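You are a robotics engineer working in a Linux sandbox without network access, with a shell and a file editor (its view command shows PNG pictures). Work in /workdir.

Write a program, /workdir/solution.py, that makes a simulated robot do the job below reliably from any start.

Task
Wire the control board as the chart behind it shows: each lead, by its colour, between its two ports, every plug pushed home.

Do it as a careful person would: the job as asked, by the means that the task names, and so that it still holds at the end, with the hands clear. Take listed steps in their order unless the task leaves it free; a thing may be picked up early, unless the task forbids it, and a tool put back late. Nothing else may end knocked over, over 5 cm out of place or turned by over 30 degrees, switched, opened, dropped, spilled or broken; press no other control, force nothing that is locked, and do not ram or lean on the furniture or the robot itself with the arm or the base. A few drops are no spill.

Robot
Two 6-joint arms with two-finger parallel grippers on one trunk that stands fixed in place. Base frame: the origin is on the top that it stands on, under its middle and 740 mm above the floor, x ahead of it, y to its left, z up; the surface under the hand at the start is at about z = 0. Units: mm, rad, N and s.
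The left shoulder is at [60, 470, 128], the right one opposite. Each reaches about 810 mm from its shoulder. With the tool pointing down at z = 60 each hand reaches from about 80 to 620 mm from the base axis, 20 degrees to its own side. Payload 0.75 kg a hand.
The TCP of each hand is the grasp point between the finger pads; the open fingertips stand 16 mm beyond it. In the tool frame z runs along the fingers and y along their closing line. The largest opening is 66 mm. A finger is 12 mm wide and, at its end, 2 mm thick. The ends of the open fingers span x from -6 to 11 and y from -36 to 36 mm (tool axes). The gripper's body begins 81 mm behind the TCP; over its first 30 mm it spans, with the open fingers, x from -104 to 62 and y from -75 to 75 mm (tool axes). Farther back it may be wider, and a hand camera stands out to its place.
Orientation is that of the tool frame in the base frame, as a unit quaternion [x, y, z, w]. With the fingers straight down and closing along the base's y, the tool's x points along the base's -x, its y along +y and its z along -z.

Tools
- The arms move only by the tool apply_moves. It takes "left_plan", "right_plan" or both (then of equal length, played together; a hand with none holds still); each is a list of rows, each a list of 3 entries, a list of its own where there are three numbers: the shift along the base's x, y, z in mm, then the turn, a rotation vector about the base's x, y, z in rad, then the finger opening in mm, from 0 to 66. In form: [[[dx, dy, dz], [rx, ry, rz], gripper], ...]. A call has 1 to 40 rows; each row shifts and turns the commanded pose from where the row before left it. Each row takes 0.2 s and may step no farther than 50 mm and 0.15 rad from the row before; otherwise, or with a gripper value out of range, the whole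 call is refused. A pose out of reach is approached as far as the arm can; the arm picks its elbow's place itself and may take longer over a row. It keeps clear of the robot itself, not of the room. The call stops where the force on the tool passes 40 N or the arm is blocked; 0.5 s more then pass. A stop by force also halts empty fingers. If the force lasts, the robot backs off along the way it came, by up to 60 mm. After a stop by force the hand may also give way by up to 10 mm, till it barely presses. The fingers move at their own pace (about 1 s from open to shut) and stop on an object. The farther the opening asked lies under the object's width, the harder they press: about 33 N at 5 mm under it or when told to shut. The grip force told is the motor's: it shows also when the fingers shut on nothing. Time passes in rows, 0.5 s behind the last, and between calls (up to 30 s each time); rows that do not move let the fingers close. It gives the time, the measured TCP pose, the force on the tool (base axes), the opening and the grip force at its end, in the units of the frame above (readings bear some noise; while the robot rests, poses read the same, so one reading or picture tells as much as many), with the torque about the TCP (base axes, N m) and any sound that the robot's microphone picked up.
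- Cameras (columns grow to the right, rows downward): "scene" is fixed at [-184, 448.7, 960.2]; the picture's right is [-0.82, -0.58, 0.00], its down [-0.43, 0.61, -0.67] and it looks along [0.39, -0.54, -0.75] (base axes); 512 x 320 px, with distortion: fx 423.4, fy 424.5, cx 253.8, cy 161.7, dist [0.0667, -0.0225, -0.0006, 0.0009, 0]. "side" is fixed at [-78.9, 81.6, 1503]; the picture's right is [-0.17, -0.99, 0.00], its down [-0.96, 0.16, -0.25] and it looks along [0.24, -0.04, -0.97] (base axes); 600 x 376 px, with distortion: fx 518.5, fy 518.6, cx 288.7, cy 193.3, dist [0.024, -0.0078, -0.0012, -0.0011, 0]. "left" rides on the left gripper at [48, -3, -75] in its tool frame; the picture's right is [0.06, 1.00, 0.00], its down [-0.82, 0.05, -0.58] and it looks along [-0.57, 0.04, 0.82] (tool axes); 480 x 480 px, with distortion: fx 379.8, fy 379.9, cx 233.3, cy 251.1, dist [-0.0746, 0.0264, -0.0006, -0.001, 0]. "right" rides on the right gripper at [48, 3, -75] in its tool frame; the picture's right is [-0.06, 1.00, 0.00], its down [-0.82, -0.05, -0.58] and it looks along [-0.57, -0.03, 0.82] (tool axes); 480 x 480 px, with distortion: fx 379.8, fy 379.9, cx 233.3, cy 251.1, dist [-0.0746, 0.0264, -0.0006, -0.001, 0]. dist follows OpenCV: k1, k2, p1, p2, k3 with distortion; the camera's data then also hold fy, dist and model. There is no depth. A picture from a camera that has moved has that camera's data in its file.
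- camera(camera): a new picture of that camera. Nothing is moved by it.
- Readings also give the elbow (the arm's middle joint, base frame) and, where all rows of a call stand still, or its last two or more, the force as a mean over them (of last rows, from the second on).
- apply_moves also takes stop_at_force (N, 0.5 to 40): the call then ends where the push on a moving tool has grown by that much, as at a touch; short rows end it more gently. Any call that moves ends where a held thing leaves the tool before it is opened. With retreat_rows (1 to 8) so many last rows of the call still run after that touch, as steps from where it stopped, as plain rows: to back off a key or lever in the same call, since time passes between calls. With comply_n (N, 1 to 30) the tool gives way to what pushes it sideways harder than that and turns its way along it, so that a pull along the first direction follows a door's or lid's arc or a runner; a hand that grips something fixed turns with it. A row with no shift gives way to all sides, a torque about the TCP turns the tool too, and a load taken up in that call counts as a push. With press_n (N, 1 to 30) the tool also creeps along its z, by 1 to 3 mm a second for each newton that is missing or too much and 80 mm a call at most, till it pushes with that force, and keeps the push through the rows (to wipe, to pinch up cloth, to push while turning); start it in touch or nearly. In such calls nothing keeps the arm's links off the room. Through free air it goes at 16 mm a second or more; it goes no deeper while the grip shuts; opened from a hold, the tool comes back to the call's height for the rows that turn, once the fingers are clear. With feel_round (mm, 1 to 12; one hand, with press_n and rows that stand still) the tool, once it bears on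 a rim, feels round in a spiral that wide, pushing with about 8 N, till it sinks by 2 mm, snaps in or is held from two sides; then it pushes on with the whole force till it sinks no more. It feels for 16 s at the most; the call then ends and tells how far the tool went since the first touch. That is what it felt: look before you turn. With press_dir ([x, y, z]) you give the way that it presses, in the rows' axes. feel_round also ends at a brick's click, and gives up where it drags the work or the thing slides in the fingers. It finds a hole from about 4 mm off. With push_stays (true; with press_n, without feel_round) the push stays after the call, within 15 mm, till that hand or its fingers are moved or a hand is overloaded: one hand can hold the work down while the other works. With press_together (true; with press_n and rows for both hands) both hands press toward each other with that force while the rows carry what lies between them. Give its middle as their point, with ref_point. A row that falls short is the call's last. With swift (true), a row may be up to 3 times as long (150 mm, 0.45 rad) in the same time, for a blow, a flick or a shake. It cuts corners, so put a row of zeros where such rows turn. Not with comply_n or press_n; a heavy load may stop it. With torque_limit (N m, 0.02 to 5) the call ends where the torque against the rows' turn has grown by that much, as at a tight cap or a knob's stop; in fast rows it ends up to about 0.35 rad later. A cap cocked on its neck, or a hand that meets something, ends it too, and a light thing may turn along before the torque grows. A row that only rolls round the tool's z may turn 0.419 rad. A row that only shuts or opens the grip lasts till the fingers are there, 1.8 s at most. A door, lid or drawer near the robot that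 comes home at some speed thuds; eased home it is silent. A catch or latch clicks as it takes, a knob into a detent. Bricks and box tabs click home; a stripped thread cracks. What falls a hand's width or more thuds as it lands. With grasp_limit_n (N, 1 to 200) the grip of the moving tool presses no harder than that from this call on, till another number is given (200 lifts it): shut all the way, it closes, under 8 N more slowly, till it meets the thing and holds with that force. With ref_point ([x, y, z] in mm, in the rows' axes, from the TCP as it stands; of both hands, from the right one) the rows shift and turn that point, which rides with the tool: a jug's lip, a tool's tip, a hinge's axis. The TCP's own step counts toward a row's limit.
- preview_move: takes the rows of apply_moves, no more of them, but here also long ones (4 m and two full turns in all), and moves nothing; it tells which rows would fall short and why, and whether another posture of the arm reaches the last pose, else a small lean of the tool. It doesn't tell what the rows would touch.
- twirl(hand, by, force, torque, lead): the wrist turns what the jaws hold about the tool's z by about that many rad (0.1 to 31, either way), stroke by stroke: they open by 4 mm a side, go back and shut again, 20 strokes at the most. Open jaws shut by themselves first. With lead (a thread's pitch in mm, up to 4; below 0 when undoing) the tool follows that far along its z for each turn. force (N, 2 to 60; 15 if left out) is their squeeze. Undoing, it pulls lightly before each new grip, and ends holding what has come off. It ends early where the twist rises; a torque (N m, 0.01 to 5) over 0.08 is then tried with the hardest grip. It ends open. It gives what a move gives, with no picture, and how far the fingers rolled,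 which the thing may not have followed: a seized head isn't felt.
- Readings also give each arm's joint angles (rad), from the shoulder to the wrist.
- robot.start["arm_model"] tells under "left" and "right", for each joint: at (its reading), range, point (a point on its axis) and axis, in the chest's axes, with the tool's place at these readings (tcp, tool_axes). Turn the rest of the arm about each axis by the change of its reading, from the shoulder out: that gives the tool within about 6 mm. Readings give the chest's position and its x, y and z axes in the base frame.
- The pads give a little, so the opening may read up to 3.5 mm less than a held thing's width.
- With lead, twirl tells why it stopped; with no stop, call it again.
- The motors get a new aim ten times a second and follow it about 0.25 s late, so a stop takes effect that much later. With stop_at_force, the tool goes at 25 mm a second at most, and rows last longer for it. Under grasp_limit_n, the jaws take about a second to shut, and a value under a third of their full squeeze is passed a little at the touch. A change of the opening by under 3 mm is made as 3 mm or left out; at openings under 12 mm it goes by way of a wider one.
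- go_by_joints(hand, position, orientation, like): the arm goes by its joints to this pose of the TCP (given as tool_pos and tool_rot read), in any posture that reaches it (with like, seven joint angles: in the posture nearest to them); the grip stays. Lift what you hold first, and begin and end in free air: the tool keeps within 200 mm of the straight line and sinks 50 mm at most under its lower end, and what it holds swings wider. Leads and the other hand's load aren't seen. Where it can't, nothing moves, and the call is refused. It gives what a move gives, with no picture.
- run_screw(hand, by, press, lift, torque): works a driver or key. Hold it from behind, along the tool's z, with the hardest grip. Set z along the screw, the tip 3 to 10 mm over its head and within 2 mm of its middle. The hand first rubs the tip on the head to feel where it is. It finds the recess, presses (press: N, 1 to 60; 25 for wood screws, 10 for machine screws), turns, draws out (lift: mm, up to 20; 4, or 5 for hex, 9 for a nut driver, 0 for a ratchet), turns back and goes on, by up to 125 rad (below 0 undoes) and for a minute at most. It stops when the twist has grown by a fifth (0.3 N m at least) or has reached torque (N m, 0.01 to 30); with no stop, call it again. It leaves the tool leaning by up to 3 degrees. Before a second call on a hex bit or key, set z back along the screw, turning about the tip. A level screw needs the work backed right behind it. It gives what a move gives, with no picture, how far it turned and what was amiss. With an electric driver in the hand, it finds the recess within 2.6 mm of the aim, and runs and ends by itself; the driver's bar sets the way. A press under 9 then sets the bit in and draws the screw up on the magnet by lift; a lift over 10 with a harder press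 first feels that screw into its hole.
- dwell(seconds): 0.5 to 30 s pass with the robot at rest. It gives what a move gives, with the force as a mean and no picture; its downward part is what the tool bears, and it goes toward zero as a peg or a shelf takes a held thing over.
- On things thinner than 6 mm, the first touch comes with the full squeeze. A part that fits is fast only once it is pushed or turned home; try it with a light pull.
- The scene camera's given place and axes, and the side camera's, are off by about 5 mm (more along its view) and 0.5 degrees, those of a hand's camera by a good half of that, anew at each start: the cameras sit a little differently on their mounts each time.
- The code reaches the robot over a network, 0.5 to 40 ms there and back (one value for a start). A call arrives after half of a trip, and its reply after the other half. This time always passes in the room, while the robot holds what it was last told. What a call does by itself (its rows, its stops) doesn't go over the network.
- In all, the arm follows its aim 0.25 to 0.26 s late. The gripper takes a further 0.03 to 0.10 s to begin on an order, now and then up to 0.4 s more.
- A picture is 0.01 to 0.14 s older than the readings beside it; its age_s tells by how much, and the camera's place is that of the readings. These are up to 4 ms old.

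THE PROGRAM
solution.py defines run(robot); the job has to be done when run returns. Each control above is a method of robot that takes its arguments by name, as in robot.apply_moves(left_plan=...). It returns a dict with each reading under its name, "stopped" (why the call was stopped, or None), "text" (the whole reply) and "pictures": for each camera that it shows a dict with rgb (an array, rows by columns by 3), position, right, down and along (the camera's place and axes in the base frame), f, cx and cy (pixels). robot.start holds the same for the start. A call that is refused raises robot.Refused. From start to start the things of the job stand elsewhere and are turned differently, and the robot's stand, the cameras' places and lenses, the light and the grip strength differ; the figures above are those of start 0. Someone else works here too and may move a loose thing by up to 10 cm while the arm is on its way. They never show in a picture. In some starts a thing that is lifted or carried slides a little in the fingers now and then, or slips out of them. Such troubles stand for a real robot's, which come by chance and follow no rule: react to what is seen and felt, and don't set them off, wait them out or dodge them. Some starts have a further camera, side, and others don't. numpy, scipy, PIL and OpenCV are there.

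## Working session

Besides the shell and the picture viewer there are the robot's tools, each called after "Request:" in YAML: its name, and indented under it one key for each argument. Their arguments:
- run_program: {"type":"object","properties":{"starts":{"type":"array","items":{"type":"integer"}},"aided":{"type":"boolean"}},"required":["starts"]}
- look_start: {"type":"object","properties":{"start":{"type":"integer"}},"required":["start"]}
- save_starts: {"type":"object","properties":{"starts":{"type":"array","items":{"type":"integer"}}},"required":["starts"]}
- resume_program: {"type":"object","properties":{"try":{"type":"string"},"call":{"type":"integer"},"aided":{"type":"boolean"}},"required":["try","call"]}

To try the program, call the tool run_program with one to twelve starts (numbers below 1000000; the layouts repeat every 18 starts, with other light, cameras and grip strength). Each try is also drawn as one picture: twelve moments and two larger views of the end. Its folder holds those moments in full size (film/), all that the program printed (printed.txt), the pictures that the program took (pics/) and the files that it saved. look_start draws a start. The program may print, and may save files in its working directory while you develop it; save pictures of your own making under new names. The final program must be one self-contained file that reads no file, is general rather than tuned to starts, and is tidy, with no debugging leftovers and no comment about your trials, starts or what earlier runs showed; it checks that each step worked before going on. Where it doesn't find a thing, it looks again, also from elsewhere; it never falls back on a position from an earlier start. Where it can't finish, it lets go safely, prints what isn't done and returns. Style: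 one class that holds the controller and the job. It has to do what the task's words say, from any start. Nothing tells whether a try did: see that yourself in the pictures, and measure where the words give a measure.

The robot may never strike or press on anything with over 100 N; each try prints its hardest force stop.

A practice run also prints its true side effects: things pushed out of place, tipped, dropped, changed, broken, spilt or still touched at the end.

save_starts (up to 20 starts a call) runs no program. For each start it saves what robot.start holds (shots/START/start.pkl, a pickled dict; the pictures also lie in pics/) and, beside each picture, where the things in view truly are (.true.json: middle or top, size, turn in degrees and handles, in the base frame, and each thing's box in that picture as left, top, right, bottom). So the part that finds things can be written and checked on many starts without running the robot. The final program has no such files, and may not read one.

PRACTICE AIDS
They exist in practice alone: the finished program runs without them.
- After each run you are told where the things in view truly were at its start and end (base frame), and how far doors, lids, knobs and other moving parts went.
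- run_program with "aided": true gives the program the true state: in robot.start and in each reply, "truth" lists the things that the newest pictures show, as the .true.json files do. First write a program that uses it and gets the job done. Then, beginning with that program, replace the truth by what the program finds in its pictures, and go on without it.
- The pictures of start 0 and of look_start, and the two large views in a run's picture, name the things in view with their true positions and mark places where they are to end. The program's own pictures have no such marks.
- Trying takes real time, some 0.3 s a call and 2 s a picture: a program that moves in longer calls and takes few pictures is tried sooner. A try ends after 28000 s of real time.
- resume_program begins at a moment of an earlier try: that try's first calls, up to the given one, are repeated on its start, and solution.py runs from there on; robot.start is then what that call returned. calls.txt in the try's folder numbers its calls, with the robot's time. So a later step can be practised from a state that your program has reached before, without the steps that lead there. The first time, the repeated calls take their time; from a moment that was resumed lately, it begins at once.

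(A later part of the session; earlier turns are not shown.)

```bash
cd /workdir && wc -l src/*.py && cat src/a_geom.py
```

```text
   427 src/a_geom.py
   328 src/b_plug.py
   204 src/c_ctrl.py
   169 src/d_look.py
    47 src/e1.py
    23 src/e2.py
    25 src/e3.py
    72 src/e4.py
    57 src/e5.py
    14 src/e6.py
    61 src/e7.py
    40 src/e8.py
   192 src/e_hand.py
   167 src/f_plan.py
   136 src/g_job.py
    48 src/x_dev.py
  2010 total
"""Wires the control board as the chart behind it shows."""
import itertools

import cv2
import numpy as np
from scipy.linalg import block_diag
from scipy.spatial.transform import Rotation

HANDS = ("left", "right")
DEG = np.pi / 180
OPEN = 66.0

# The board, in its own frame: the origin lies on the bench under the middle of the modules'
# front faces; x points into them, y to the left, z up.
TOP, DEPTH, FEET, PLATE, LIP, PORT_Z, BOARD_END = 48.0, 63.0, 4.0, 8.0, 4.0, 24.0, 325.0
WOOD, BLACK = (165, 128, 75), (28, 28, 28)
MODULES = (  # y, width, colour, width of the printed name, and its ink's middle from y
    (282, 58, (175, 140, 30), 41, 1.9), (202, 90, (180, 170, 150), 39, 0.7), (122, 58, (45, 43, 40), 40, -0.1),
    (0, 174, (110, 110, 105), 82, -0.2), (-122, 58, (190, 90, 30), 34, -0.6), (-202, 90, (35, 115, 105), 38, 0.6),
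    (-282, 58, (80, 50, 115), 42, 0.0))
PORTS = (  # y, kind, label
    (282, "round", "OUT"), (223, "round", "POWER"), (181, "square", "NET"), (122, "flat", "DATA"),
    (63, "square", "NET"), (21, "flat", "DATA"), (-21, "round", "LAMP"), (-63, "square", "BUS"),
    (-122, "round", "IN"), (-181, "square", "IN"), (-223, "square", "OUT"), (-282, "square", "IN"))
LABELS = {  # width, and the ink's middle from the label's: to the left, upward
    "OUT": (19, 0.5, 0.2), "POWER": (29, 0.0, 0.2), "NET": (18, 1.0, 0.2), "DATA": (23, 0.6, 0.0),
    "LAMP": (26, -0.7, -0.1), "BUS": (18.5, 0.5, -0.1), "IN": (9, 0.15, 0.0)}
MOUTHS = {"round": (8.0, 8.0), "square": (14.5, 11.0), "flat": (14.6, 7.2)}

# A finger's outline in the hand's frame, y counted outward from its pad.
FINGER = np.array([(17.0, 16.5, -15.0), (11.8, 1.0, 15.6), (11.5, 0.0, 15.6), (1.7, 0.0, 16.0), (-17.3, 5.6, -35.0)])

# The map of the bench, in the base frame, one cell to the millimetre.
MAP_X, MAP_Y = np.arange(-20.0, 540.0), np.arange(-720.0, 720.0)
CELLS = np.stack(np.meshgrid(MAP_X, MAP_Y, [0.0], indexing="ij"), -1)[:, :, 0]

# A wall may stand beside the bench: the elbows go no farther than this past the board's ends.
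ELBOW_ROOM = 170.0

# Half of the band within which friction holds each joint, what each metre of reach adds to it,
# and the joints' stiffness in N m per rad.
STICTION = np.array([0.13, 0.15, 0.25, 0.25, 0.25, 0.15]) * DEG
STICTION_BY_REACH = np.array([0.0, 1.8, 0.35, 0.0, 0.0, 0.0]) * DEG
STIFFNESS = np.array([170.0, 150.0, 400.0, 50.0, 150.0, 20.0])


# ---------------------------------------------------------------------------- geometry

def pose(turn=(0, 0, 0), shift=(0, 0, 0)):
    """A 4 x 4 pose from a rotation vector (or matrix) and a shift."""
    T = np.eye(4)
    turn = np.array(turn, float)
    T[:3, :3] = turn if turn.ndim == 2 else cv2.Rodrigues(turn)[0]
    T[:3, 3] = shift
    return T


def inverse(T):
    return pose(T[:3, :3].T, -T[:3, :3].T @ T[:3, 3])


def apply(T, points):
    return np.asarray(points, float) @ T[:3, :3].T + T[:3, 3]


def rotvec(R):
    return Rotation.from_matrix(R[:3, :3]).as_rotvec()


def nudge(z):
    """A small pose from three shifts and three turns."""
    return pose(z[3:6], z[:3])


def offset(T):
    """The inverse of nudge."""
    return np.r_[T[:3, 3], rotvec(T)]


def gap(A, B):
    """Shift and turn from pose A to pose B, in the axes that both are given in."""
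    return np.r_[B[:3, 3] - A[:3, 3], rotvec(B[:3, :3] @ A[:3, :3].T)]


def flat(x, y, z, yaw):
    return pose((0, 0, yaw), (x, y, z))


def raised(T, height):
    return pose(shift=(0, 0, height)) @ T


def heading(T):
    return np.arctan2(T[1, 0], T[0, 0])


def wrap(angle):
    return (angle + np.pi) % (2 * np.pi) - np.pi


def downward(lean=0.0):
    """The hand pointing down, its camera behind it, its fingers leaning ahead (+x) by lean."""
    return pose((0, -lean, 0)) @ pose((0, np.pi, 0))


def spread(*sigmas):
    """A covariance from three spreads in mm and three in degrees."""
    return np.diag((np.array(sigmas, float) * [1, 1, 1, DEG, DEG, DEG]) ** 2)


def chain(arm, q):
    """How each joint's axis, and last the tool, is displaced at joint angles q."""
    links = [np.eye(4)]
    for axis, point, angle in zip(arm["axis"], arm["point"], q - arm["at"]):
        R = cv2.Rodrigues(axis * angle)[0]
        links.append(links[-1] @ pose(R, point - R @ point))
    return np.array(links)


def forward(arm, q):
    """The tool's pose at joint angles q, and the Jacobian of its shift and turn."""
    links = chain(arm, q)
    T = links[-1] @ arm["tool"]
    axes, points = (np.einsum("nij,nj->ni", links[:-1, :3, :3], arm[key]) for key in ("axis", "point"))
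    return T, np.vstack([np.cross(axes, T[:3, 3] - points - links[:-1, :3, 3]).T, axes.T])


def solve(arm, target, q):
    """Joint angles near q that put the tool at target, or None."""
    q = np.array(q, float)
    weight = np.array([1, 1, 1, 200, 200, 200.0])
    for _ in range(40):
        T, J = forward(arm, q)
        miss, J = gap(T, target) * weight, J * weight[:, None]
        if np.abs(miss).max() < 0.01:
            return q
        step = np.linalg.solve(J.T @ J + 4 * np.eye(6), J.T @ miss)
        q = np.clip(q + step * min(1, 0.5 / np.abs(step).max()), *arm["range"].T)
    return None


def project(view, points):
    """Pixels of points given in the camera's frame."""
    points = np.asarray(points, float)
    depth = np.maximum(points[..., 2], 5.0)
    x, y = np.clip(points[..., 0] / depth, -3, 3), np.clip(points[..., 1] / depth, -3, 3)
    k1, k2, p1, p2 = view["dist"][:4]
    r2 = np.minimum(x * x + y * y, 1.5)
    scale = 1 + k1 * r2 + k2 * r2 * r2
    return np.stack([view["f"] * (x * scale + 2 * p1 * x * y + p2 * (r2 + 2 * x * x)) + view["cx"],
                     view["fy"] * (y * scale + p1 * (r2 + 2 * y * y) + 2 * p2 * x * y) + view["cy"]], -1)


def sample(image, pixels):
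    pixels = np.asarray(pixels, np.float32)
    if pixels.ndim == 2:
        return sample(image, pixels[:, None])[:, 0]
    return cv2.remap(image, pixels[..., 0], pixels[..., 1], cv2.INTER_LINEAR)


def camera_pose(picture):
    u, _, v = np.linalg.svd(np.array([picture["right"], picture["down"], picture["along"]], float).T)
    return pose(u @ v, picture["position"])


def fit(view, T, prior, measure, rounds, guess=(0,) * 6, bloom=1e-3):
    """Refines T (a thing's pose in the camera's frame) under a prior covariance in the thing's frame.

    measure(T, round) gives points of the thing, the pixels where they are seen, the direction in
    which each is measured and its spread; bloom is the spread of an error that all of them share.
    Returns the change, its covariance and the residuals.
    """
    z, stiffness = np.r_[guess, 0.0], np.linalg.inv(block_diag(prior, bloom ** 2))
    normal, residual = stiffness, np.zeros(0)
    steps = np.diag([1e-2] * 3 + [1e-4] * 3 + [1e-2])
    for each in rounds:
        found = measure(T @ nudge(z), each)
        if len(found) == 0:
            return np.zeros(6), prior, np.zeros(0)
        points, seen, direction, sigma = found[:, :3], found[:, 3:5], found[:, 5:7], found[:, 7]

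        def misses(change):
            return (np.sum((project(view, apply(T @ nudge(change), points)) - seen) * direction, 1) + change[6]) / sigma

        residual = misses(z)
        J = np.array([(misses(z + step) - residual) / step.sum() for step in steps]).T
        for softness in (8, 4, 2, 1.5, 1.5):
            weight = 1 / (1 + (residual / softness) ** 2)
            normal = J.T @ (J * weight[:, None]) + stiffness
            z = z - np.linalg.solve(normal, J.T @ (residual * weight) + stiffness @ z)
            residual = misses(z)
    return z[:6], np.linalg.inv(normal)[:6, :6], residual


def find_edges(view, T, edges, reach, sigma, least=0.4):
    """Looks across a thing's edges for steps of the expected colour.

    Each row of edges holds a point, the edge's direction, a direction to its inner side and the
    colour step (inner less outer, in roots of the values). Returns rows as fit() takes them.
    """
    points, along, inward, contrast = edges[:, :3], edges[:, 3:6], edges[:, 6:9], edges[:, 9:]
    pixels = project(view, apply(T, points))
    tangent = project(view, apply(T, points + along)) - pixels
    across = np.c_[-tangent[:, 1], tangent[:, 0]] / (np.linalg.norm(tangent, axis=1)[:, None] + 1e-9)
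    across *= np.sign(np.sum(across * (project(view, apply(T, points + inward)) - pixels), 1))[:, None]
    ticks = np.arange(-reach - 1.5, reach + 1.6, 0.5)
    line = pixels[:, None] + across[:, None] * ticks[None, :, None]
    shade = np.einsum("nkc,nc->nk", sample(view["root"], line), contrast / np.linalg.norm(contrast, axis=1)[:, None])
    free = sample(view["free"], line) > 0.99
    step = (shade[:, 4:] - shade[:, :-4]) * (free[:, 4:] & free[:, :-4])
    best = step[:, 1:-1].argmax(1) + 1
    before, peak, after = (step[np.arange(len(step)), best + k] for k in (-1, 0, 1))
    good = (peak > least) & (before > 0) & (after > 0) & (peak >= np.maximum(before, after))
    good &= sample(view["free"], pixels) > 0.99
    place = ticks[best + 2] + 0.25 * (before - after) / np.minimum(before - 2 * peak + after, -1e-6)
    return np.c_[points, pixels + across * place[:, None], across, np.full(len(points), sigma)][good]


def edge_rows(start, end, inward, inner, outer, pitch=6.0, margin=4.0):
    """Points along a straight edge, as find_edges() takes them."""
    start, end = np.array(start, float), np.array(end, float)
    length = np.linalg.norm(end - start)
    along = (end - start) / length
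    return [np.r_[start + along * s, along, inward, np.sqrt(inner) - np.sqrt(outer)]
            for s in np.linspace(margin, length - margin, max(2, int(length / pitch)))]


# ---------------------------------------------------------------------------- the fingers

def finger_outline(opening, side):
    return FINGER * [1, side, 1] + [0, side * opening / 2, 0]


def free_of_fingers(view, mount, opening, margin=3):
    """1 where the picture is not covered by the fingers."""
    height, width = view["rgb"].shape[:2]
    free = np.ones((height, width), np.uint8)
    for side in (-1, 1):
        far, *tip, root = project(view, apply(inverse(mount), finger_outline(opening, side)))
        far, root = tip[0] + 8 * (far - tip[0]), tip[-1] + 3 * (root - tip[-1])
        outline = np.array([far, *tip, root, (far[0], root[1])])
        cv2.fillPoly(free, [np.int32(outline * 4)], 0, shift=2)
    free[[0, -1]], free[:, [0, -1]] = 0, 0
    return cv2.erode(free, np.ones((2 * margin + 1,) * 2, np.uint8)).astype(np.float32)


def find_mount(views, mount):
    """The camera's pose in the frame of the fingers, from their outline in several pictures."""
    brightest = np.max([view["root"] for view in views], 0)
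    view = dict(views[0], root=brightest, free=np.ones(brightest.shape[:2], np.float32))
    rows = []
    for side in (-1, 1):
        far, back, tip, front, root = finger_outline(view["opening"], side)
        rows += edge_rows(back, (back + far) / 2, (0, side, -3), BLACK, WOOD, 2, 1.5)
        rows += edge_rows(tip, front, (0, side, 0), BLACK, WOOD, 1, 1.5)
        rows += edge_rows(front, (front + root) / 2, (0, side, 0), BLACK, WOOD, 3, 1.5)
    z, _, residual = fit(view, inverse(mount), spread(4, 4, 4, 0.3, 0.3, 0.3),
                         lambda T, reach: find_edges(view, T, np.array(rows), reach, reach / 5, 0.8), (30, 15, 6, 3))
    if np.sum(np.abs(residual) < 2) < len(rows) / 2:
        return None
    return inverse(inverse(mount) @ nudge(z))


# ---------------------------------------------------------------------------- the board

def board_edges():
    rows = edge_rows((-LIP, -BOARD_END, FEET), (-LIP, BOARD_END, FEET), (0, 0, 1), BLACK, WOOD)
    for y, width, colour, _, _ in MODULES:
        colour = np.array(colour)
        if colour.max() < 60:
            continue
        rows += edge_rows((0, y - width / 2, PLATE), (0, y + width / 2, PLATE), (0, 0, 1), colour, BLACK)
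        for side in (-1, 1):
            end = y + side * width / 2
            rows += edge_rows((0, end, PLATE), (0, end, TOP), (0, -side, 0), colour, colour * 0.3)
            rows += edge_rows((0, end, TOP), (0.6 * DEPTH, end, TOP), (0, -side, 0), colour, colour * 0.3)
    return np.array(rows)


def board_marks():
    """The ports and the printing: middle, its ink's offset, upward direction, width and height."""
    marks = []
    for y, kind, label in PORTS:
        width, aside, up = LABELS[label]
        marks.append(((0, y, PORT_Z), (0, 0), (0, 0, 1), *MOUTHS[kind]))
        marks.append(((0, y, 40.0), (aside, up), (0, 0, 1), width, 7.0))
        marks.append(((10.3, y, TOP + 0.25), (aside, up), (1, 0, 0), width, 7.0))
    return marks + [((28.4, y, TOP + 0.25), (aside, 0), (1, 0, 0), width, 9.0) for y, _, _, width, aside in MODULES]


BOARD_EDGES, BOARD_MARKS = board_edges(), board_marks()


def find_marks(view, T, sigma):
    """Finds the middles of the ports and labels near where T puts them; rows as fit() takes them."""
    rows, eye = [], inverse(T)[:3, 3]
    left = np.array([0.0, 1.0, 0.0])
    for index, (middle, ink, up, width, height) in enumerate(BOARD_MARKS):
        middle, up = np.array(middle, float), np.array(up, float)
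        sight = eye - middle
        distance = np.linalg.norm(sight)
        if sight @ np.cross(up, left) * view["f"] < 0.45 * distance ** 2 or index in view.get("hidden", ()):
            continue
        a = np.arange(-width / 2 - 3, width / 2 + 3.1, 0.4)
        b = np.arange(-height / 2 - 2, height / 2 + 2.1, 0.4)
        place = middle
        for _ in range(2):
            pixels = project(view, apply(T, place + a[None, :, None] * left + b[:, None, None] * up))
            shown = sample(view["free"], pixels).min(0) > 0.99
            whole = shown[4:-4].all()
            if shown.sum() < 25 or (not whole and index % 3 == 0 and index < 36):
                break
            patch = sample(view["log"], pixels)[:, shown]
            low, high = (cv2.blur(rim.mean(0, keepdims=True), (9, 1)) for rim in (patch[:2], patch[-2:]))
            share = np.linspace(0, 1, len(b))[:, None, None]
            ink_depth = np.linalg.norm(patch - low * (1 - share) - high * share, axis=-1)
            full = np.percentile(ink_depth, 93)
            if full < 0.15:
                break
            weight = np.clip(ink_depth / full - 0.3, 0, 0.5)
            move = np.array([weight.sum(0) @ a[shown], weight.sum(1) @ b]) / weight.sum()
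            place = place + (move[0] - ink[0]) * whole * left + move[1] * up
        else:
            breadth = np.sqrt(weight.sum(1) @ (b - move[1]) ** 2 / weight.sum()) / height
            if not 0.17 < breadth < 0.42 or abs(move[1]) > 0.8 or np.linalg.norm(low - high, axis=-1).max() > 0.6:
                continue
            seen = place + (ink[0] if whole else move[0]) * left
            point = middle + (ink[0] if whole else move[0]) * left + ink[1] * whole * up
            pixel, to_left, to_up = project(view, apply(T, [seen, seen + left, seen + up]))
            for line, size in ((to_left - pixel, 1 if whole else 3), (to_up - pixel, 1 + width / 15 if whole else 0)):
                if size:
                    rows.append(np.r_[point, pixel, np.array([-line[1], line[0]]) / np.linalg.norm(line), sigma * size, index])
    return np.array(rows)


def sketch_board(view, T, shrink, border):
    """A coarse drawing of the board at T, with its coverage as a fourth channel."""
    size = np.array(view["rgb"].shape[:2]) // shrink + 2 * border
    image = np.zeros((*size, 4), np.uint8)

    def face(corners, colour):
        corners = apply(T, corners)
        if corners[:, 2].min() > 15:
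            pixels = project(view, corners) / shrink + border
            cv2.fillConvexPoly(image, np.int32(pixels * 8), [int(v) for v in colour] + [255], 8, 3)

    for y in range(-340, 340, 20):
        face([(-25, y, 0), (DEPTH + 40, y, 0), (DEPTH + 40, y + 20, 0), (-25, y + 20, 0)], WOOD)
    for y in np.arange(-BOARD_END, BOARD_END, 26):
        face([(-LIP, y, FEET), (DEPTH + LIP, y, PLATE), (DEPTH + LIP, y + 26, PLATE), (-LIP, y + 26, FEET)], BLACK)
    eye = inverse(T)[:3, 3]
    for y, width, colour, _, _ in sorted(MODULES, key=lambda module: -abs(module[0] - eye[1])):
        a, b, colour = y - width / 2, y + width / 2, np.array(colour)
        for end in (a, b):
            face([(0, end, PLATE), (DEPTH, end, PLATE), (DEPTH, end, TOP), (0, end, TOP)], colour * 0.5)
        face([(0, a, PLATE), (0, b, PLATE), (0, b, TOP), (0, a, TOP)], colour * 0.85)
        face([(0, a, TOP), (0, b, TOP), (DEPTH, b, TOP), (DEPTH, a, TOP)], colour)
    return image.astype(np.float32)


def correlate(image, shown, pattern, covered):
    """Normalised correlation of a masked pattern over a masked image, and the overlap's area."""
    def slide(a, b):
        return cv2.matchTemplate(np.ascontiguousarray(a, np.float32), np.ascontiguousarray(b, np.float32), cv2.TM_CCORR)

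    area = slide(shown, covered) + 1
    both = first = second = 0
    for k in range(3):
        a, b = image[..., k] * shown, pattern[..., k] * covered
        sum_a, sum_b = slide(a, covered), slide(shown, b)
        both = both + slide(a, b) - sum_a * sum_b / area
        first = first + slide(a * image[..., k], covered) - sum_a ** 2 / area
        second = second + slide(shown, b * pattern[..., k]) - sum_b ** 2 / area
    return both / np.sqrt(np.maximum(first * second, 1.0)), area


def match_board(view, T, border):
    """Rolls and swings the camera till the drawing of the board fits the picture; also gives the score."""
    shrink = 4
    picture = cv2.resize(view["root"], None, fx=1 / shrink, fy=1 / shrink, interpolation=cv2.INTER_AREA)
    free = cv2.resize(view["free"], None, fx=1 / shrink, fy=1 / shrink, interpolation=cv2.INTER_AREA) > 0.99
    best = (-1.0, T)
    for roll in np.arange(-8, 9, 2) * DEG:
        rolled = pose((0, 0, roll)) @ T
        sketch = sketch_board(view, rolled, shrink, border)
        score, area = correlate(np.sqrt(sketch[..., :3]), sketch[..., 3] / 255, picture, free)
        score *= area > 1200
        row, column = np.unravel_index(score.argmax(), score.shape)
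        if score[row, column] > best[0]:
            swing = np.array([row - border, border - column, 0]) * shrink / view["f"]
            best = (score[row, column], pose(swing) @ rolled)
    return best


def overhead(view, xs, ys, z):
    """Pixels of a level grid, whether the picture shows them, and how far the eye is off each point's plumb line."""
    points = np.stack([*np.meshgrid(xs, ys, indexing="ij"), np.full((len(xs), len(ys)), z)], -1)
    seen = apply(inverse(view["eye"]), points)
    pixels = project(view, seen)
    shown = (sample(view["free"], pixels) > 0.99) & (seen[..., 2] > 30)
    return pixels, shown, np.linalg.norm(points[..., :2] - view["eye"][:2, 3], axis=-1) / (view["eye"][2, 3] - z)


def spot_board(view):
    """The likeliest places and yaws of the board, from its modules' colours."""
    cell, reach = 5.0, 70
    xs, ys = (view["eye"][k, 3] + cell * np.arange(-150, 151) for k in (0, 1))
    pixels, shown, slant = overhead(view, xs, ys, TOP)
    picture, shown = sample(cv2.blur(view["root"], (5, 5)), pixels), shown & (slant < 1.1)
    u, v = np.meshgrid(*[cell * np.arange(-reach, reach + 1)] * 2, indexing="ij")
    found, places = [], []
    for yaw in np.arange(-28, 29, 4) * DEG:
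        x, y = u * np.cos(yaw) + v * np.sin(yaw), v * np.cos(yaw) - u * np.sin(yaw)
        pattern = np.zeros((*x.shape, 3)) + WOOD
        for middle, width, colour, _, _ in MODULES:
            pattern[(np.abs(y - middle) < width / 2 + 3) & (x > -20) & (x < DEPTH)] = colour
        covered = (x > -45) & (x < DEPTH + 20) & (np.abs(y) < BOARD_END + 20)
        score, area = correlate(picture, shown, np.sqrt(pattern), covered)
        score *= np.minimum(area / 1100, 1)
        for _ in range(2):
            i, j = np.unravel_index(score.argmax(), score.shape)
            found.append((score[i, j], xs[i + reach], ys[j + reach], 0.0, yaw))
            score[max(i - 12, 0):i + 12, max(j - 12, 0):j + 12] = 0
    for score, *place in sorted(found, reverse=True):
        if score > 0.4 and all(np.hypot(place[0] - other[0], place[1] - other[1]) > 60 for other in places):
            places.append(np.array(place))
    return places[:3]
```

```bash
cd /workdir && cat src/b_plug.py
```

```text
# ---------------------------------------------------------------------------- leads and plugs

# Each lead's kind of plug, and its hue against the wood (logarithms of red and of blue over green).
LEADS = {"red": ("round", (0.95, 0.15)), "orange": ("round", (0.45, -0.75)), "white": ("flat", (-0.16, 0.36)),
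         "blue": ("square", (-0.65, 0.95)), "yellow": ("square", (0.0, -1.2)), "green": ("square", (-1.0, -0.25))}
# A plug's frame lies in its body's front face, x toward the nose. Sizes are along, across, up.
BODY, BOOT, MIDDLE = 29.1, 10.5, np.array([-14.5, 0.0, 0.0])
SHAPES = {"square": {"body": (BODY, 16.0, 13.0), "nose": (11.0, 11.7, 8.0)},
          "flat": {"body": (BODY, 16.0, 12.0), "nose": (7.4, 12.0, 4.5)},
          "round": {"body": (BODY, 13.0, 13.0), "nose": (8.0, 5.5, 5.5)}}
# The cable's length and thickness, and the steps in which it is followed.
CABLE, THICK, STEP = 222.0, 5.0, 4.0
# The fingers' lean and their place behind a plug's front, the height at which it is carried, and
# the least and the most that the other plug then trails behind.
LEAN, ALONG, CARRY, TRAIL = 15 * DEG, 18.0, 58.0, (175.0, 243.0)


def rounded_box(back, front, width, height, bevel):
    """Points on a box with rounded edges."""
    k = np.arange(400) + 0.5
    x = 1 - k / 200
    ways = np.c_[x, np.sqrt(1 - x * x) * np.cos(k * 2.39996), np.sqrt(1 - x * x) * np.sin(k * 2.39996)]
    return np.sign(ways) * (np.array([front - back, width, height]) / 2 - bevel) + bevel * ways + [(front + back) / 2, 0, 0]


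def turned(*profile):
    """Points on a turned part, from places along it and the radii there."""
    return np.array([(x, r * np.cos(a), r * np.sin(a)) for x, r in profile for a in np.arange(0, 360, 7.5) * DEG])


def plug_parts(kind):
    """The body, the boot and the nose."""
    (_, width, height), nose = SHAPES[kind]["body"], SHAPES[kind]["nose"]
    boot = turned((-BODY - BOOT, 2.6), (-BODY, 4.3))
    if kind == "round":
        return (turned((-BODY, 5.2), (1.7 - BODY, 6.25), (-1.1, 6.25), (0, 5.15)), boot,
                turned((-2, 2.75), (nose[0] - 1.5, 2.75), (nose[0] - 0.5, 2.2), (nose[0], 1.4)))
    return rounded_box(-BODY, 0, width, height, 1.85), boot, rounded_box(-2, *nose, 0.3)


PARTS = {kind: plug_parts(kind) for kind in SHAPES}


def find_wood(rgb):
    """The logarithm of the bench's colour in a picture."""
    colours = np.log(rgb[::4, ::4].reshape(-1, 3) + 4.0)
    red, blue = colours[:, 0] - colours[:, 1], colours[:, 2] - colours[:, 1]
    wooden = (np.abs(red - 0.22) < 0.2) & (np.abs(blue + 0.46) < 0.22) & (colours[:, 1] > 4.0)
    return np.median(colours[wooden], 0) if wooden.sum() > 100 else np.log(WOOD)


def likeness(tone, colour):
    """0 on wood and on other colours, 1 on a lead of this colour; tone is the log picture less the wood's."""
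    hue, wanted = tone[..., [0, 2]] - tone[..., 1:2], np.array(LEADS[colour][1], np.float32)
    size = np.linalg.norm(wanted)
    along = hue @ wanted / size
    aside = np.abs(hue @ np.array([-wanted[1], wanted[0]])) / size
    like = np.clip(along / size * 1.5 - 0.15, 0, 1) * np.clip(2 - aside / (0.03 + 0.2 * np.abs(along)), 0, 1)
    if colour == "white":
        return like * np.clip((tone[..., 1] + 0.75) * 4, 0, 1) * np.clip((0.75 - along) * 6, 0, 1)
    return like * np.clip((tone.max(-1) + 1.9) * 3, 0, 1)


def shade(view, colour):
    """A picture of how much each pixel has of a lead's colour, be it lit, shaded or glossy."""
    if colour not in view:
        tone = view["tone"]
        red, blue = tone[..., 0] - tone[..., 1], tone[..., 2] - tone[..., 1]
        lit = np.clip((tone.max(-1) + 1.6) * 3, 0, 1)
        if colour == "white":
            like = np.clip((blue - red) * 3.5, -0.3, 1.3) * np.clip((tone[..., 1] + 1.4) * 3, 0, 1)
        elif colour == "green":
            like = np.clip((-red - 0.08) * 3, 0, 1) * np.clip((0.3 - blue) * 7, 0, 1) * lit
        elif colour == "red":
            like = np.clip((red + 0.6 * np.minimum(blue, 0) - 0.1) * 1.7, 0, 1) * lit
        elif colour == "orange":
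            like = np.clip((red - 0.15) * 5, 0, 1)
        else:
            like = 0
        view[colour] = (like if colour == "white" else np.maximum(like, likeness(tone, colour))).astype(np.float32)
    return view[colour]


def outline(view, T, kind, pitch=4.0):
    """Points on a plug's outline in the picture: place on the plug, pixel, outward direction and part.

    The parts are 0 the body, 1 the boot, 2 the nose and 3 the body's edge before the nose.
    """
    hulls, rows = [], []
    for points in PARTS[kind]:
        pixels = project(view, apply(T, points)).astype(np.float32)
        order = cv2.convexHull(pixels, returnPoints=False)[:, 0]
        hulls.append((points[order], pixels[order]))

    def inside(part, pixel):
        return cv2.pointPolygonTest(hulls[part][1], (float(pixel[0]), float(pixel[1])), True) > -2

    from_behind = inverse(T)[0, 3] < 0
    for part, (points, pixels) in enumerate(hulls[:2] if view.get("plugged") else hulls):
        points, closed = np.vstack([points, points[:1]]), np.vstack([pixels, pixels[:1]])
        steps = np.diff(closed, axis=0)
        run = np.r_[0, np.cumsum(np.linalg.norm(steps, axis=1))]
        for at in np.arange(0.01, run[-1], pitch):
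            k = np.searchsorted(run, at) - 1
            share = (at - run[k]) / (run[k + 1] - run[k])
            point, pixel = points[k] + share * (points[k + 1] - points[k]), closed[k] + share * steps[k]
            at_nose = part == 0 and inside(2, pixel)
            if inside(1 if part == 0 else 0, pixel) or (at_nose and not from_behind):
                continue
            if part == 1 and point[0] < PARTS[kind][1][:, 0].min() + 1:
                continue
            outward = np.array([steps[k, 1], -steps[k, 0]]) / (run[k + 1] - run[k])
            rows.append(np.r_[point, pixel, outward * np.sign(outward @ (pixel - pixels.mean(0))), 3 if at_nose else part])
    return np.array(rows).reshape(-1, 8)


def by_contrast(rows, colour):
    """The points of an outline that show by their contrast alone, not by the lead's colour."""
    return (rows[:, 7] == 2) | ((rows[:, 7] == 3) & (colour == "white"))


def find_outline(view, T, colour, reach):
    """Looks across a plug's outline for the end of its colour; rows as fit() takes them, and the part."""
    rows = outline(view, T, LEADS[colour][0])
    if len(rows) == 0:
        return rows
    points, outward, plain = rows[:, :3], rows[:, 5:7], by_contrast(rows, colour)
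    pixels = project(view, apply(T, points))
    ticks = np.arange(-reach - 4, reach + 4.1, 0.5)
    line = pixels[:, None] + outward[:, None] * ticks[None, :, None]
    like, root = sample(shade(view, colour), line), sample(view["root"], line)
    free = sample(view["free"], line) > 0.99
    slope = np.linalg.norm(root[:, 6:-2] - root[:, 2:-6], axis=-1)
    fall = np.where(plain[:, None], np.minimum(slope * 0.6, 0.7), like[:, :-8] - like[:, 8:]) * (free[:, :-8] & free[:, 8:])
    best = (fall * slope)[:, 4:-4].argmax(1) + 4
    each = np.arange(len(rows))
    around = best[:, None] + np.arange(-3, 4)
    weight = slope[each[:, None], around]
    weight = np.maximum(weight - 0.6 * weight.max(1, keepdims=True), 0) + 1e-6
    place = np.sum(weight * ticks[around + 4], 1) / weight.sum(1)
    good = (fall[each, best] > 0.35) & (np.abs(place) < reach)
    sigma = (0.5 + reach / 4) * np.where(rows[:, 7] == 2, 2.0, 1.0)
    return np.c_[points, pixels + outward * place[:, None], outward, sigma, rows[:, 7]][good]


def search_plug(view, T, colour, turns, shifts):
    """Tries turns about the body's middle and shifts of a plug's pose T; gives the best pose and its score."""
    like, best = shade(view, colour), (-1.0, T)
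    for turn in turns:
        swung = pose(shift=MIDDLE) @ pose(turn) @ pose(shift=-MIDDLE)
        rows = outline(view, T @ swung, LEADS[colour][0], 5.0)
        if len(rows) == 0:
            continue
        pixels = project(view, apply(T, apply(swung, rows[:, :3]) + shifts[:, None]))
        inner, outer = pixels - 2.5 * rows[:, 5:7], pixels + 2.5 * rows[:, 5:7]
        contrast = np.linalg.norm(sample(view["root"], inner) - sample(view["root"], outer), axis=-1)
        fall = np.where(by_contrast(rows, colour), np.minimum(contrast * 0.3, 0.5), sample(like, inner) - sample(like, outer))
        free = np.minimum(sample(view["free"], inner), sample(view["free"], outer)) > 0.99
        score = np.sum(np.clip(fall, -0.3, 0.8) * free, 1) / (free.sum(1) + 0.15 * len(rows))
        if score.max() > best[0]:
            best = (score.max(), T @ pose(shift=shifts[score.argmax()]) @ swung)
    return best[::-1]


def map_pixels(points):
    return np.stack([points[..., 1] - MAP_Y[0], points[..., 0] - MAP_X[0]], -1)


def read_map(image, points):
    return sample(image, map_pixels(np.atleast_2d(points)))


def around(point, radius):
    """The cells of the map near a point."""
    return np.hypot(MAP_X[:, None] - point[0], MAP_Y - point[1]) < radius


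def room_from(cells):
    """How far each cell of the map is from the nearest of these."""
    return cv2.distanceTransform((~cells).astype(np.uint8), cv2.DIST_L2, 5)


def widened(cells, by):
    return room_from(cells) <= by


def grid(*axes):
    return np.stack(np.meshgrid(*axes, indexing="ij"), -1).reshape(-1, len(axes)).astype(float)


def spot_plugs(like, kind):
    """Plugs lying on the map of a lead's colour, best first, as scores and poses."""
    (length, width, height), nose = SHAPES[kind]["body"], SHAPES[kind]["nose"][0]
    half, middle = width / 2, np.linspace(3 - length, -3, 6)
    patches = ((1.0, grid(middle, (2 - half, 0, half - 2))),
               (0.35, grid(-length - np.array([4, 8, 12, 16]), (0,))),
               (-0.6, grid(middle, (-half - 5, half + 5))),
               (-0.25, grid(-length - np.array([5, 9]), (-half - 1, half + 1))),
               (-0.2, grid(np.array([3, 6]), (-half, half))),
               (-0.35, grid(nose + np.array([4, 8]), (-2, 0, 2))))
    points = np.vstack([patch for _, patch in patches]) + [length / 2, 0]
    weights = np.concatenate([np.full(len(patch), weight / len(patch)) for weight, patch in patches])
    tried = (points[None] + grid(np.arange(-9, 10, 1.5), np.arange(-3, 3.1, 1.5))[:, None]) @ [1, 1j]
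    yaws = np.arange(0, 360, 6) * DEG
    tried = (tried[None] * np.exp(1j * yaws)[:, None, None]).reshape(-1, len(points))
    thick = cv2.GaussianBlur(like, (0, 0), 4.0)
    found = []
    for _ in range(14):
        i, j = np.unravel_index(thick.argmax(), thick.shape)
        if thick[i, j] < 0.5:
            break
        cv2.circle(thick, (int(j), int(i)), 14, 0, -1)
        score = sample(like, np.stack([tried.imag + j, tried.real + i], -1)) @ weights
        best = score.argmax()
        yaw = yaws[best * len(yaws) // len(score)]
        front = tried[best, 0] - np.exp(1j * yaw) * ((points[0] - [length / 2, 0]) @ [1, 1j])
        found.append((score[best], flat(MAP_X[i] + front.real, MAP_Y[j] + front.imag, height / 2, yaw)))
    plugs = []
    for score, T in sorted(found, key=lambda each: -each[0]):
        if score > 0.7 and all(np.linalg.norm(body_middle(T) - body_middle(other)) > 13 for _, other in plugs):
            plugs.append((score, T))
    return plugs


def body_middle(T):
    return apply(T, MIDDLE)


def follow_cable(like, plug):
    """Poses along the cable behind a lying plug, one to each STEP, all heading toward the plug."""
    point, way, lost, poses = apply(plug, (-BODY, 0, 0)), heading(plug), 0, []
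    turns = np.linspace(-0.5, 0.5, 11)
    while len(poses) < CABLE / STEP - 2 and lost < 9:
        back = -np.c_[np.cos(way + turns), np.sin(way + turns), 0 * turns]
        ahead = sample(like, map_pixels(point + back[:, None] * np.array([3, 5, 8, 12, 17])[:, None]))
        best = np.argmax(ahead.mean(1) - 0.2 * np.abs(turns))
        point, way = point + STEP * back[best], way + turns[best]
        lost = 0 if read_map(like, point)[0] > 0.3 else lost + 1
        poses.append(flat(*point[:2], THICK / 2, way))
    return poses[:len(poses) - lost]


def bent(plug, bend, length):
    """Where the cable behind a plug is after so much length, if it lies in an even arc; heading away from the plug."""
    angle = bend * length / CABLE
    chord = length * np.sinc(angle / 2 / np.pi)
    end = apply(plug, (-BODY - chord * np.cos(angle / 2), -chord * np.sin(angle / 2), 0))
    return flat(*end[:2], THICK / 2, heading(plug) + np.pi + angle)


def glide(start, place, turn):
    """Level poses from start to a place, turning by so much on the way."""
    return [flat(*(start[:3, 3] + (place - start[:3, 3]) * share), heading(start) + turn * share)
            for share in (0.25, 0.5, 0.75, 1)]


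def bearing(start, end):
    return np.arctan2(end[1] - start[1], end[0] - start[0])


def fit_plug(view, T, colour, prior, guess):
    """Refines a plug's pose in the camera's frame from a guess, T being the expected pose.

    Also gives the share of its body's outline that was found.
    """
    z = fit(view, T, prior, lambda T, reach: find_outline(view, T, colour, reach), (5, 3, 2), offset(inverse(T) @ guess),
            0.5 if LEADS[colour][0] == "round" else 0.2)[0]
    T = T @ nudge(z)
    expected, found = outline(view, T, LEADS[colour][0]), find_outline(view, T, colour, 1.5)
    if len(found) == 0:
        return T, 0.0
    ends = expected[:, None, 3:5] + expected[:, None, 5:7] * np.array([-2.0, 2.0])[:, None]
    visible = np.sum((expected[:, 7] % 3 == 0) & (sample(view["free"], ends).min(1) > 0.99))
    return T, np.sum(found[:, 8] % 3 == 0) / max(visible, 12)


def about_pads(doubt):
    """A covariance about the middle of the finger pads, carried over to the plug's frame."""
    lever = np.eye(6)
    lever[2, 4], lever[1, 5] = -12, 12
    return lever @ doubt @ lever.T


def grip_on(size, along, lean=LEAN, tilt=0.0):
    """The hand's pose in the frame of a lying thing of this width and height, the fingertips just off the bench."""
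    lowest = 0.7 - size[1] / 2 + abs(np.sin(tilt)) * (size[0] / 2 + 5)
    return pose((tilt, 0, 0), (-along, 0, lowest)) @ downward(lean) @ pose(shift=-FINGER[2])


def girth(colour):
    return SHAPES[LEADS[colour][0]]["body"][1:]


def nose_length(colour):
    return SHAPES[LEADS[colour][0]]["nose"][0]


def usual_grip(colour):
    return grip_on(girth(colour), ALONG)


def sits_well(held, colour):
    """Whether a plug that sits so in the fingers can be brought home without their meeting the module."""
    hand = inverse(held)
    heel, tip, root = apply(hand, FINGER[2:])
    foremost = tip[0] + max(root[0] - tip[0], 0) * (TOP - PORT_Z - tip[2]) / (root[2] - tip[2])
    return foremost < 2 and tip[0] > 9 - BODY and heel[2] + tip[2] < -1 and -5 * DEG < np.arcsin(hand[0, 2]) < 40 * DEG


def fingers_fit(room, middle, width):
    """Whether there is room for a finger on either side of a thing of this width, and nothing lies across it."""
    return read_map(room, apply(middle, grid((-5, 0, 5), (-width / 2 - 4, 0, width / 2 + 4), [0]))).min() > 5


def trail(points, tail, loops):
    """Where a lead's far plug is dragged to as the other is carried through the points, and whether the
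    cable still runs under a wired loop then; None if it would be hooked round one."""
    under = True
    for point in np.concatenate([np.linspace(a, b, 8) for a, b in zip(points, points[1:])]):
        distance = np.linalg.norm((tail - point)[:2])
        tail = point + (tail - point) * np.clip(distance, *TRAIL) / distance
        covered = read_map(loops, np.linspace(point, tail, 25)) > 0.5
        under = under and covered.any()
        if under and covered[0]:
            return None
    return tail, under
```

```bash
cd /workdir && cat src/c_ctrl.py
```

```text
# ---------------------------------------------------------------------------- controller and job

class Wiring:
    """Drives the arms, keeps the calibration and the map of the bench, and does the job."""

    SLOT = {"left": slice(4, 16), "right": slice(16, 28)}

    def __init__(self, robot):
        self.robot = robot
        self.reply = robot.start
        chest = pose(np.array(self.reply["chest axes"], float).T, self.reply["chest position"])
        self.arm, self.q, self.aim, self.slack, self.mount, self.grip = {}, {}, {}, {}, {}, {}
        for hand in HANDS:
            model = self.reply["arm_model"][hand]
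            real = np.linalg.norm(model["axis"], axis=1) > 0.5
            axes = np.array(model["axis"], float)[real] @ chest[:3, :3].T
            u, _, v = np.linalg.svd(np.array(model["tool_axes"], float).T)
            self.arm[hand] = {"axis": axes / np.linalg.norm(axes, axis=1)[:, None], "real": real,
                              "point": apply(chest, np.array(model["point"])[real]),
                              "at": np.array(model["at"])[real], "range": np.array(model["range"])[real],
                              "tool": chest @ pose(u @ v, model["tcp"])}
            self.q[hand] = self.joints(hand)
            self.aim[hand] = self.q[hand].copy()
            self.slack[hand] = np.zeros(6)
            self.grip[hand] = OPEN
            self.mount[hand] = inverse(self.read_pose(hand)) @ camera_pose(self.reply["pictures"][hand])
        self.given_mount = dict(self.mount)
        self.resting = {hand: flat(*(self.arm[hand]["point"][0][:2] * [1, 0.85] + [270, 0]), 240, 0) @ downward()
                        for hand in HANDS}
        self.busy = HANDS[0]
        # The board's place, height and yaw; for each arm its joints' errors and its hand's offset.
        self.state = np.zeros(28)
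        arm_doubt = np.r_[np.array([0.8, 0.8, 0.8, 2, 2, 3.5]) * DEG, 4, 4, 4, 0.4 * DEG, 0.4 * DEG, 0.4 * DEG]
        self.doubt = np.diag(np.r_[40, 40, 0.4, 8 * DEG, arm_doubt, arm_doubt] ** 2)
        self.drift = {hand: np.eye(4) for hand in HANDS}
        self.located = False
        self.tone = np.zeros((len(MAP_X), len(MAP_Y), 3), np.float32)
        self.slant = np.full(self.tone.shape[:2], np.inf)
        self.bench = np.zeros(self.tone.shape[:2], bool)
        # Each lead's ports by the chart, and the colour that is plugged into a port.
        self.chart, self.plugged = {}, {}
        # For each lead: its cells of the map, its loose plugs, where to look for it next, the places
        # where it couldn't be taken, and how often it was worked on.
        self.likes, self.loose, self.whereabouts = {}, {}, {}
        self.shunned = {colour: [] for colour in LEADS}
        self.tries = dict.fromkeys(LEADS, 0)
        self.snaps = 0

    # ------------------------------------------------------------------------ where the hands are

    def read_pose(self, hand):
        return pose(Rotation.from_quat(self.reply[hand + "_tool_rot"]).as_matrix(), self.reply[hand + "_tool_pos"])

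    def joints(self, hand):
        return np.array(self.reply[hand + "_joint angles"], float)[self.arm[hand]["real"]]

    def board(self, state=None):
        return flat(*(self.state if state is None else state)[:4])

    def modelled(self, hand, q, state=None):
        """The pose of the fingers at joint readings q, by the calibration."""
        errors = (self.state if state is None else state)[self.SLOT[hand]]
        return forward(self.arm[hand], q + errors[:6])[0] @ nudge(errors[6:])

    def hand_pose(self, hand):
        return self.modelled(hand, self.q[hand]) @ self.drift[hand]

    def joints_for(self, hand, target, near):
        """The joint readings at which the fingers are at target, or None."""
        errors = self.state[self.SLOT[hand]]
        q = solve(self.arm[hand], target @ inverse(nudge(errors[6:]) @ self.drift[hand]), near + errors[:6])
        return None if q is None else q - errors[:6]

    # ------------------------------------------------------------------------ moving

    def send(self, hand, aims, **options):
        """Plays commanded joint angles, one row each or more where the step is long."""
        arm, steps, self.busy = self.arm[hand], [self.aim[hand]], hand
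        for aim in aims:
            jump = gap(forward(arm, steps[-1])[0], forward(arm, aim)[0])
            count = int(max(np.linalg.norm(jump[:3]) / 45, np.linalg.norm(jump[3:]) / 0.135))
            steps += list(np.linspace(steps[-1], aim, count + 2)[1:])
        for first in range(0, len(steps) - 1, 40):
            poses = [forward(arm, aim)[0] for aim in steps[first:first + 41]]
            rows = [[step[:3].tolist(), step[3:].tolist(), float(self.grip[hand])] for step in map(gap, poses, poses[1:])]
            self.aim[hand] = steps[first + len(rows)]
            self.reply = self.robot.apply_moves(**{hand + "_plan": rows}, **options)
            self.q = {each: self.joints(each) for each in HANDS}
            self.snaps += "snap" in str(self.reply.get("heard"))
            if self.reply["stopped"] or "out of reach" in self.reply["text"]:
                self.aim[hand], self.slack[hand] = self.q[hand].copy(), np.zeros(6)
                return False
        return True

    def stiction(self, hand, q):
        reach = np.linalg.norm(forward(self.arm[hand], q)[0][:2, 3] - self.arm[hand]["point"][0][:2])
        return STICTION + STICTION_BY_REACH * reach / 1000

    def follow(self, hand, path, rest=0, **options):
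        """Leads the joints through the readings in path, aiming ahead by what friction takes."""
        start = previous = self.q[hand]
        aim, slack, aims = self.aim[hand], self.slack[hand], []
        for q in path:
            step, band = q - previous, self.stiction(hand, q)
            leaning = np.where(np.abs(step) > 0.03 * DEG, np.sign(step) * band, np.clip(slack, -band, band))
            aim, slack, previous = aim + step + leaning - slack, leaning, q
            aims.append(aim)
        if not self.send(hand, aims + aims[-1:] * rest, **options):
            return False
        moved = (self.q[hand] - start) * np.sign(slack) > 0.15 * DEG
        self.slack[hand] = np.where(moved, slack, np.clip(slack + previous - self.q[hand], -band, band))
        return True

    def strain(self, hand, q):
        """Above 0 where a posture comes too near the trunk, a wall beside the bench or a joint's end."""
        arm, side = self.arm[hand], 1 if hand == "left" else -1
        elbow = apply(chain(arm, q)[2], arm["point"][2])
        room = max(side * arm["point"][0][1] + 20, side * self.state[1] + BOARD_END + ELBOW_ROOM if self.located else 0)
        return max(q[0] - 1.29, (side * elbow[1] - room) / 300, 0.55 - q[2], q[2] - 2.95, 0.45 - q[4], q[4] - 2.12,
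                   abs(q[5]) - 2.95, -0.9 - q[0])

    def route(self, hand, targets, start, q, pace=28.0):
        """Joint readings along straight lines from start through the targets, or None."""
        path, allowed = [], max(self.strain(hand, q), 0) + 0.02
        for target in targets:
            miss = gap(start, target)
            count = max(1, int(np.ceil(max(np.linalg.norm(miss[:3]) / pace, np.linalg.norm(miss[3:]) / 0.1))))
            for share in np.arange(1, count + 1) / count:
                between = pose(pose(miss[3:] * share)[:3, :3] @ start[:3, :3], start[:3, 3] + miss[:3] * share)
                q = self.joints_for(hand, between, q)
                if q is None or self.strain(hand, q) > allowed:
                    return None
                path.append(q)
            start = target
        return path

    def go(self, hand, *targets, pace=28.0, rest=0, **options):
        path = self.route(hand, targets, self.hand_pose(hand), self.q[hand], pace)
        return path is not None and self.follow(hand, path, rest, **options)

    def set_grip(self, hand, opening, rest=0, **options):
        self.grip[hand] = opening
        self.send(hand, [self.aim[hand]] * (1 + rest), **options)
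        return self.reply[hand + "_gripper_width"]

    def holds(self, hand):
        return self.grip[hand] == 0 and self.reply[hand + "_gripper_width"] > 1.5

    # ------------------------------------------------------------------------ looking

    def snap(self, hand):
        view = dict(self.robot.camera(camera=hand)["pictures"][hand], hand=hand)
        smooth = cv2.GaussianBlur(view["rgb"].astype(np.float32), (0, 0), 0.7)
        view.update(root=np.sqrt(smooth), log=np.log(smooth + 12), q=self.q[hand].copy(),
                    tone=(np.log(smooth + 4) - find_wood(view["rgb"])).astype(np.float32),
                    opening=self.reply[hand + "_gripper_width"])
        view["free"] = free_of_fingers(view, self.mount[hand], view["opening"])
        view["eye"] = self.hand_pose(hand) @ self.mount[hand]
        view["hidden"] = [3 * port for port in self.plugged]
        return view

    def register(self, view, coarse=False, least=4):
        """Finds the board in a picture, and by it the hand's true pose; the calibration learns from that."""
        hand, q = view["hand"], view["q"]
        # The board's pose in the hand's frame, about a pivot at the fingers, and its doubt.
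        expected = inverse(self.modelled(hand, q)) @ self.board()
        pivot = inverse(expected) @ pose(expected[:3, :3], (0, 0, 20))

        def seen_from(state):
            return inverse(self.modelled(hand, q, state)) @ self.board(state) @ pivot

        base = seen_from(self.state)
        slope = np.zeros((6, len(self.state)))
        for k in np.r_[0:4, self.SLOT[hand]]:
            slope[:, k] = offset(inverse(base) @ seen_from(self.state + 1e-4 * np.eye(len(self.state))[k])) / 1e-4
        prior = slope @ self.doubt @ slope.T + spread(0.6, 0.8, 0.5, 0.25, 0.2, 0.25)
        T = inverse(self.mount[hand]) @ base

        def measure(T, each):
            T = T @ inverse(pivot)
            rows = find_edges(view, T, BOARD_EDGES, each, 1.5 + each / 3) if each >= 2 else find_marks(view, T, each)
            if len(rows):
                rows[:, :3] = apply(inverse(pivot), rows[:, :3])
            return rows

        z = np.zeros(6)
        if coarse:
            score, found = match_board(view, T @ inverse(pivot), 30)
            if score < 0.45:
                return 0
            z = fit(view, T, prior, measure, (14, 9, 6, 4), offset(inverse(T) @ found @ pivot))[0]
        z, left, residual = fit(view, T, prior, measure, (0.8, 0.4, 0.3), z)
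        good = int(np.sum(np.abs(residual) < 2.5))
        if good < least or good < 0.7 * len(residual):
            return 0
        gain = self.doubt @ slope.T @ np.linalg.inv(prior)
        self.state = self.state + gain @ z
        self.doubt = self.doubt - gain @ (prior - left) @ gain.T
        true = self.board() @ pivot @ inverse(base @ nudge(z))
        self.drift[hand] = inverse(self.modelled(hand, q)) @ true
        view["eye"] = true @ self.mount[hand]
        return good
```

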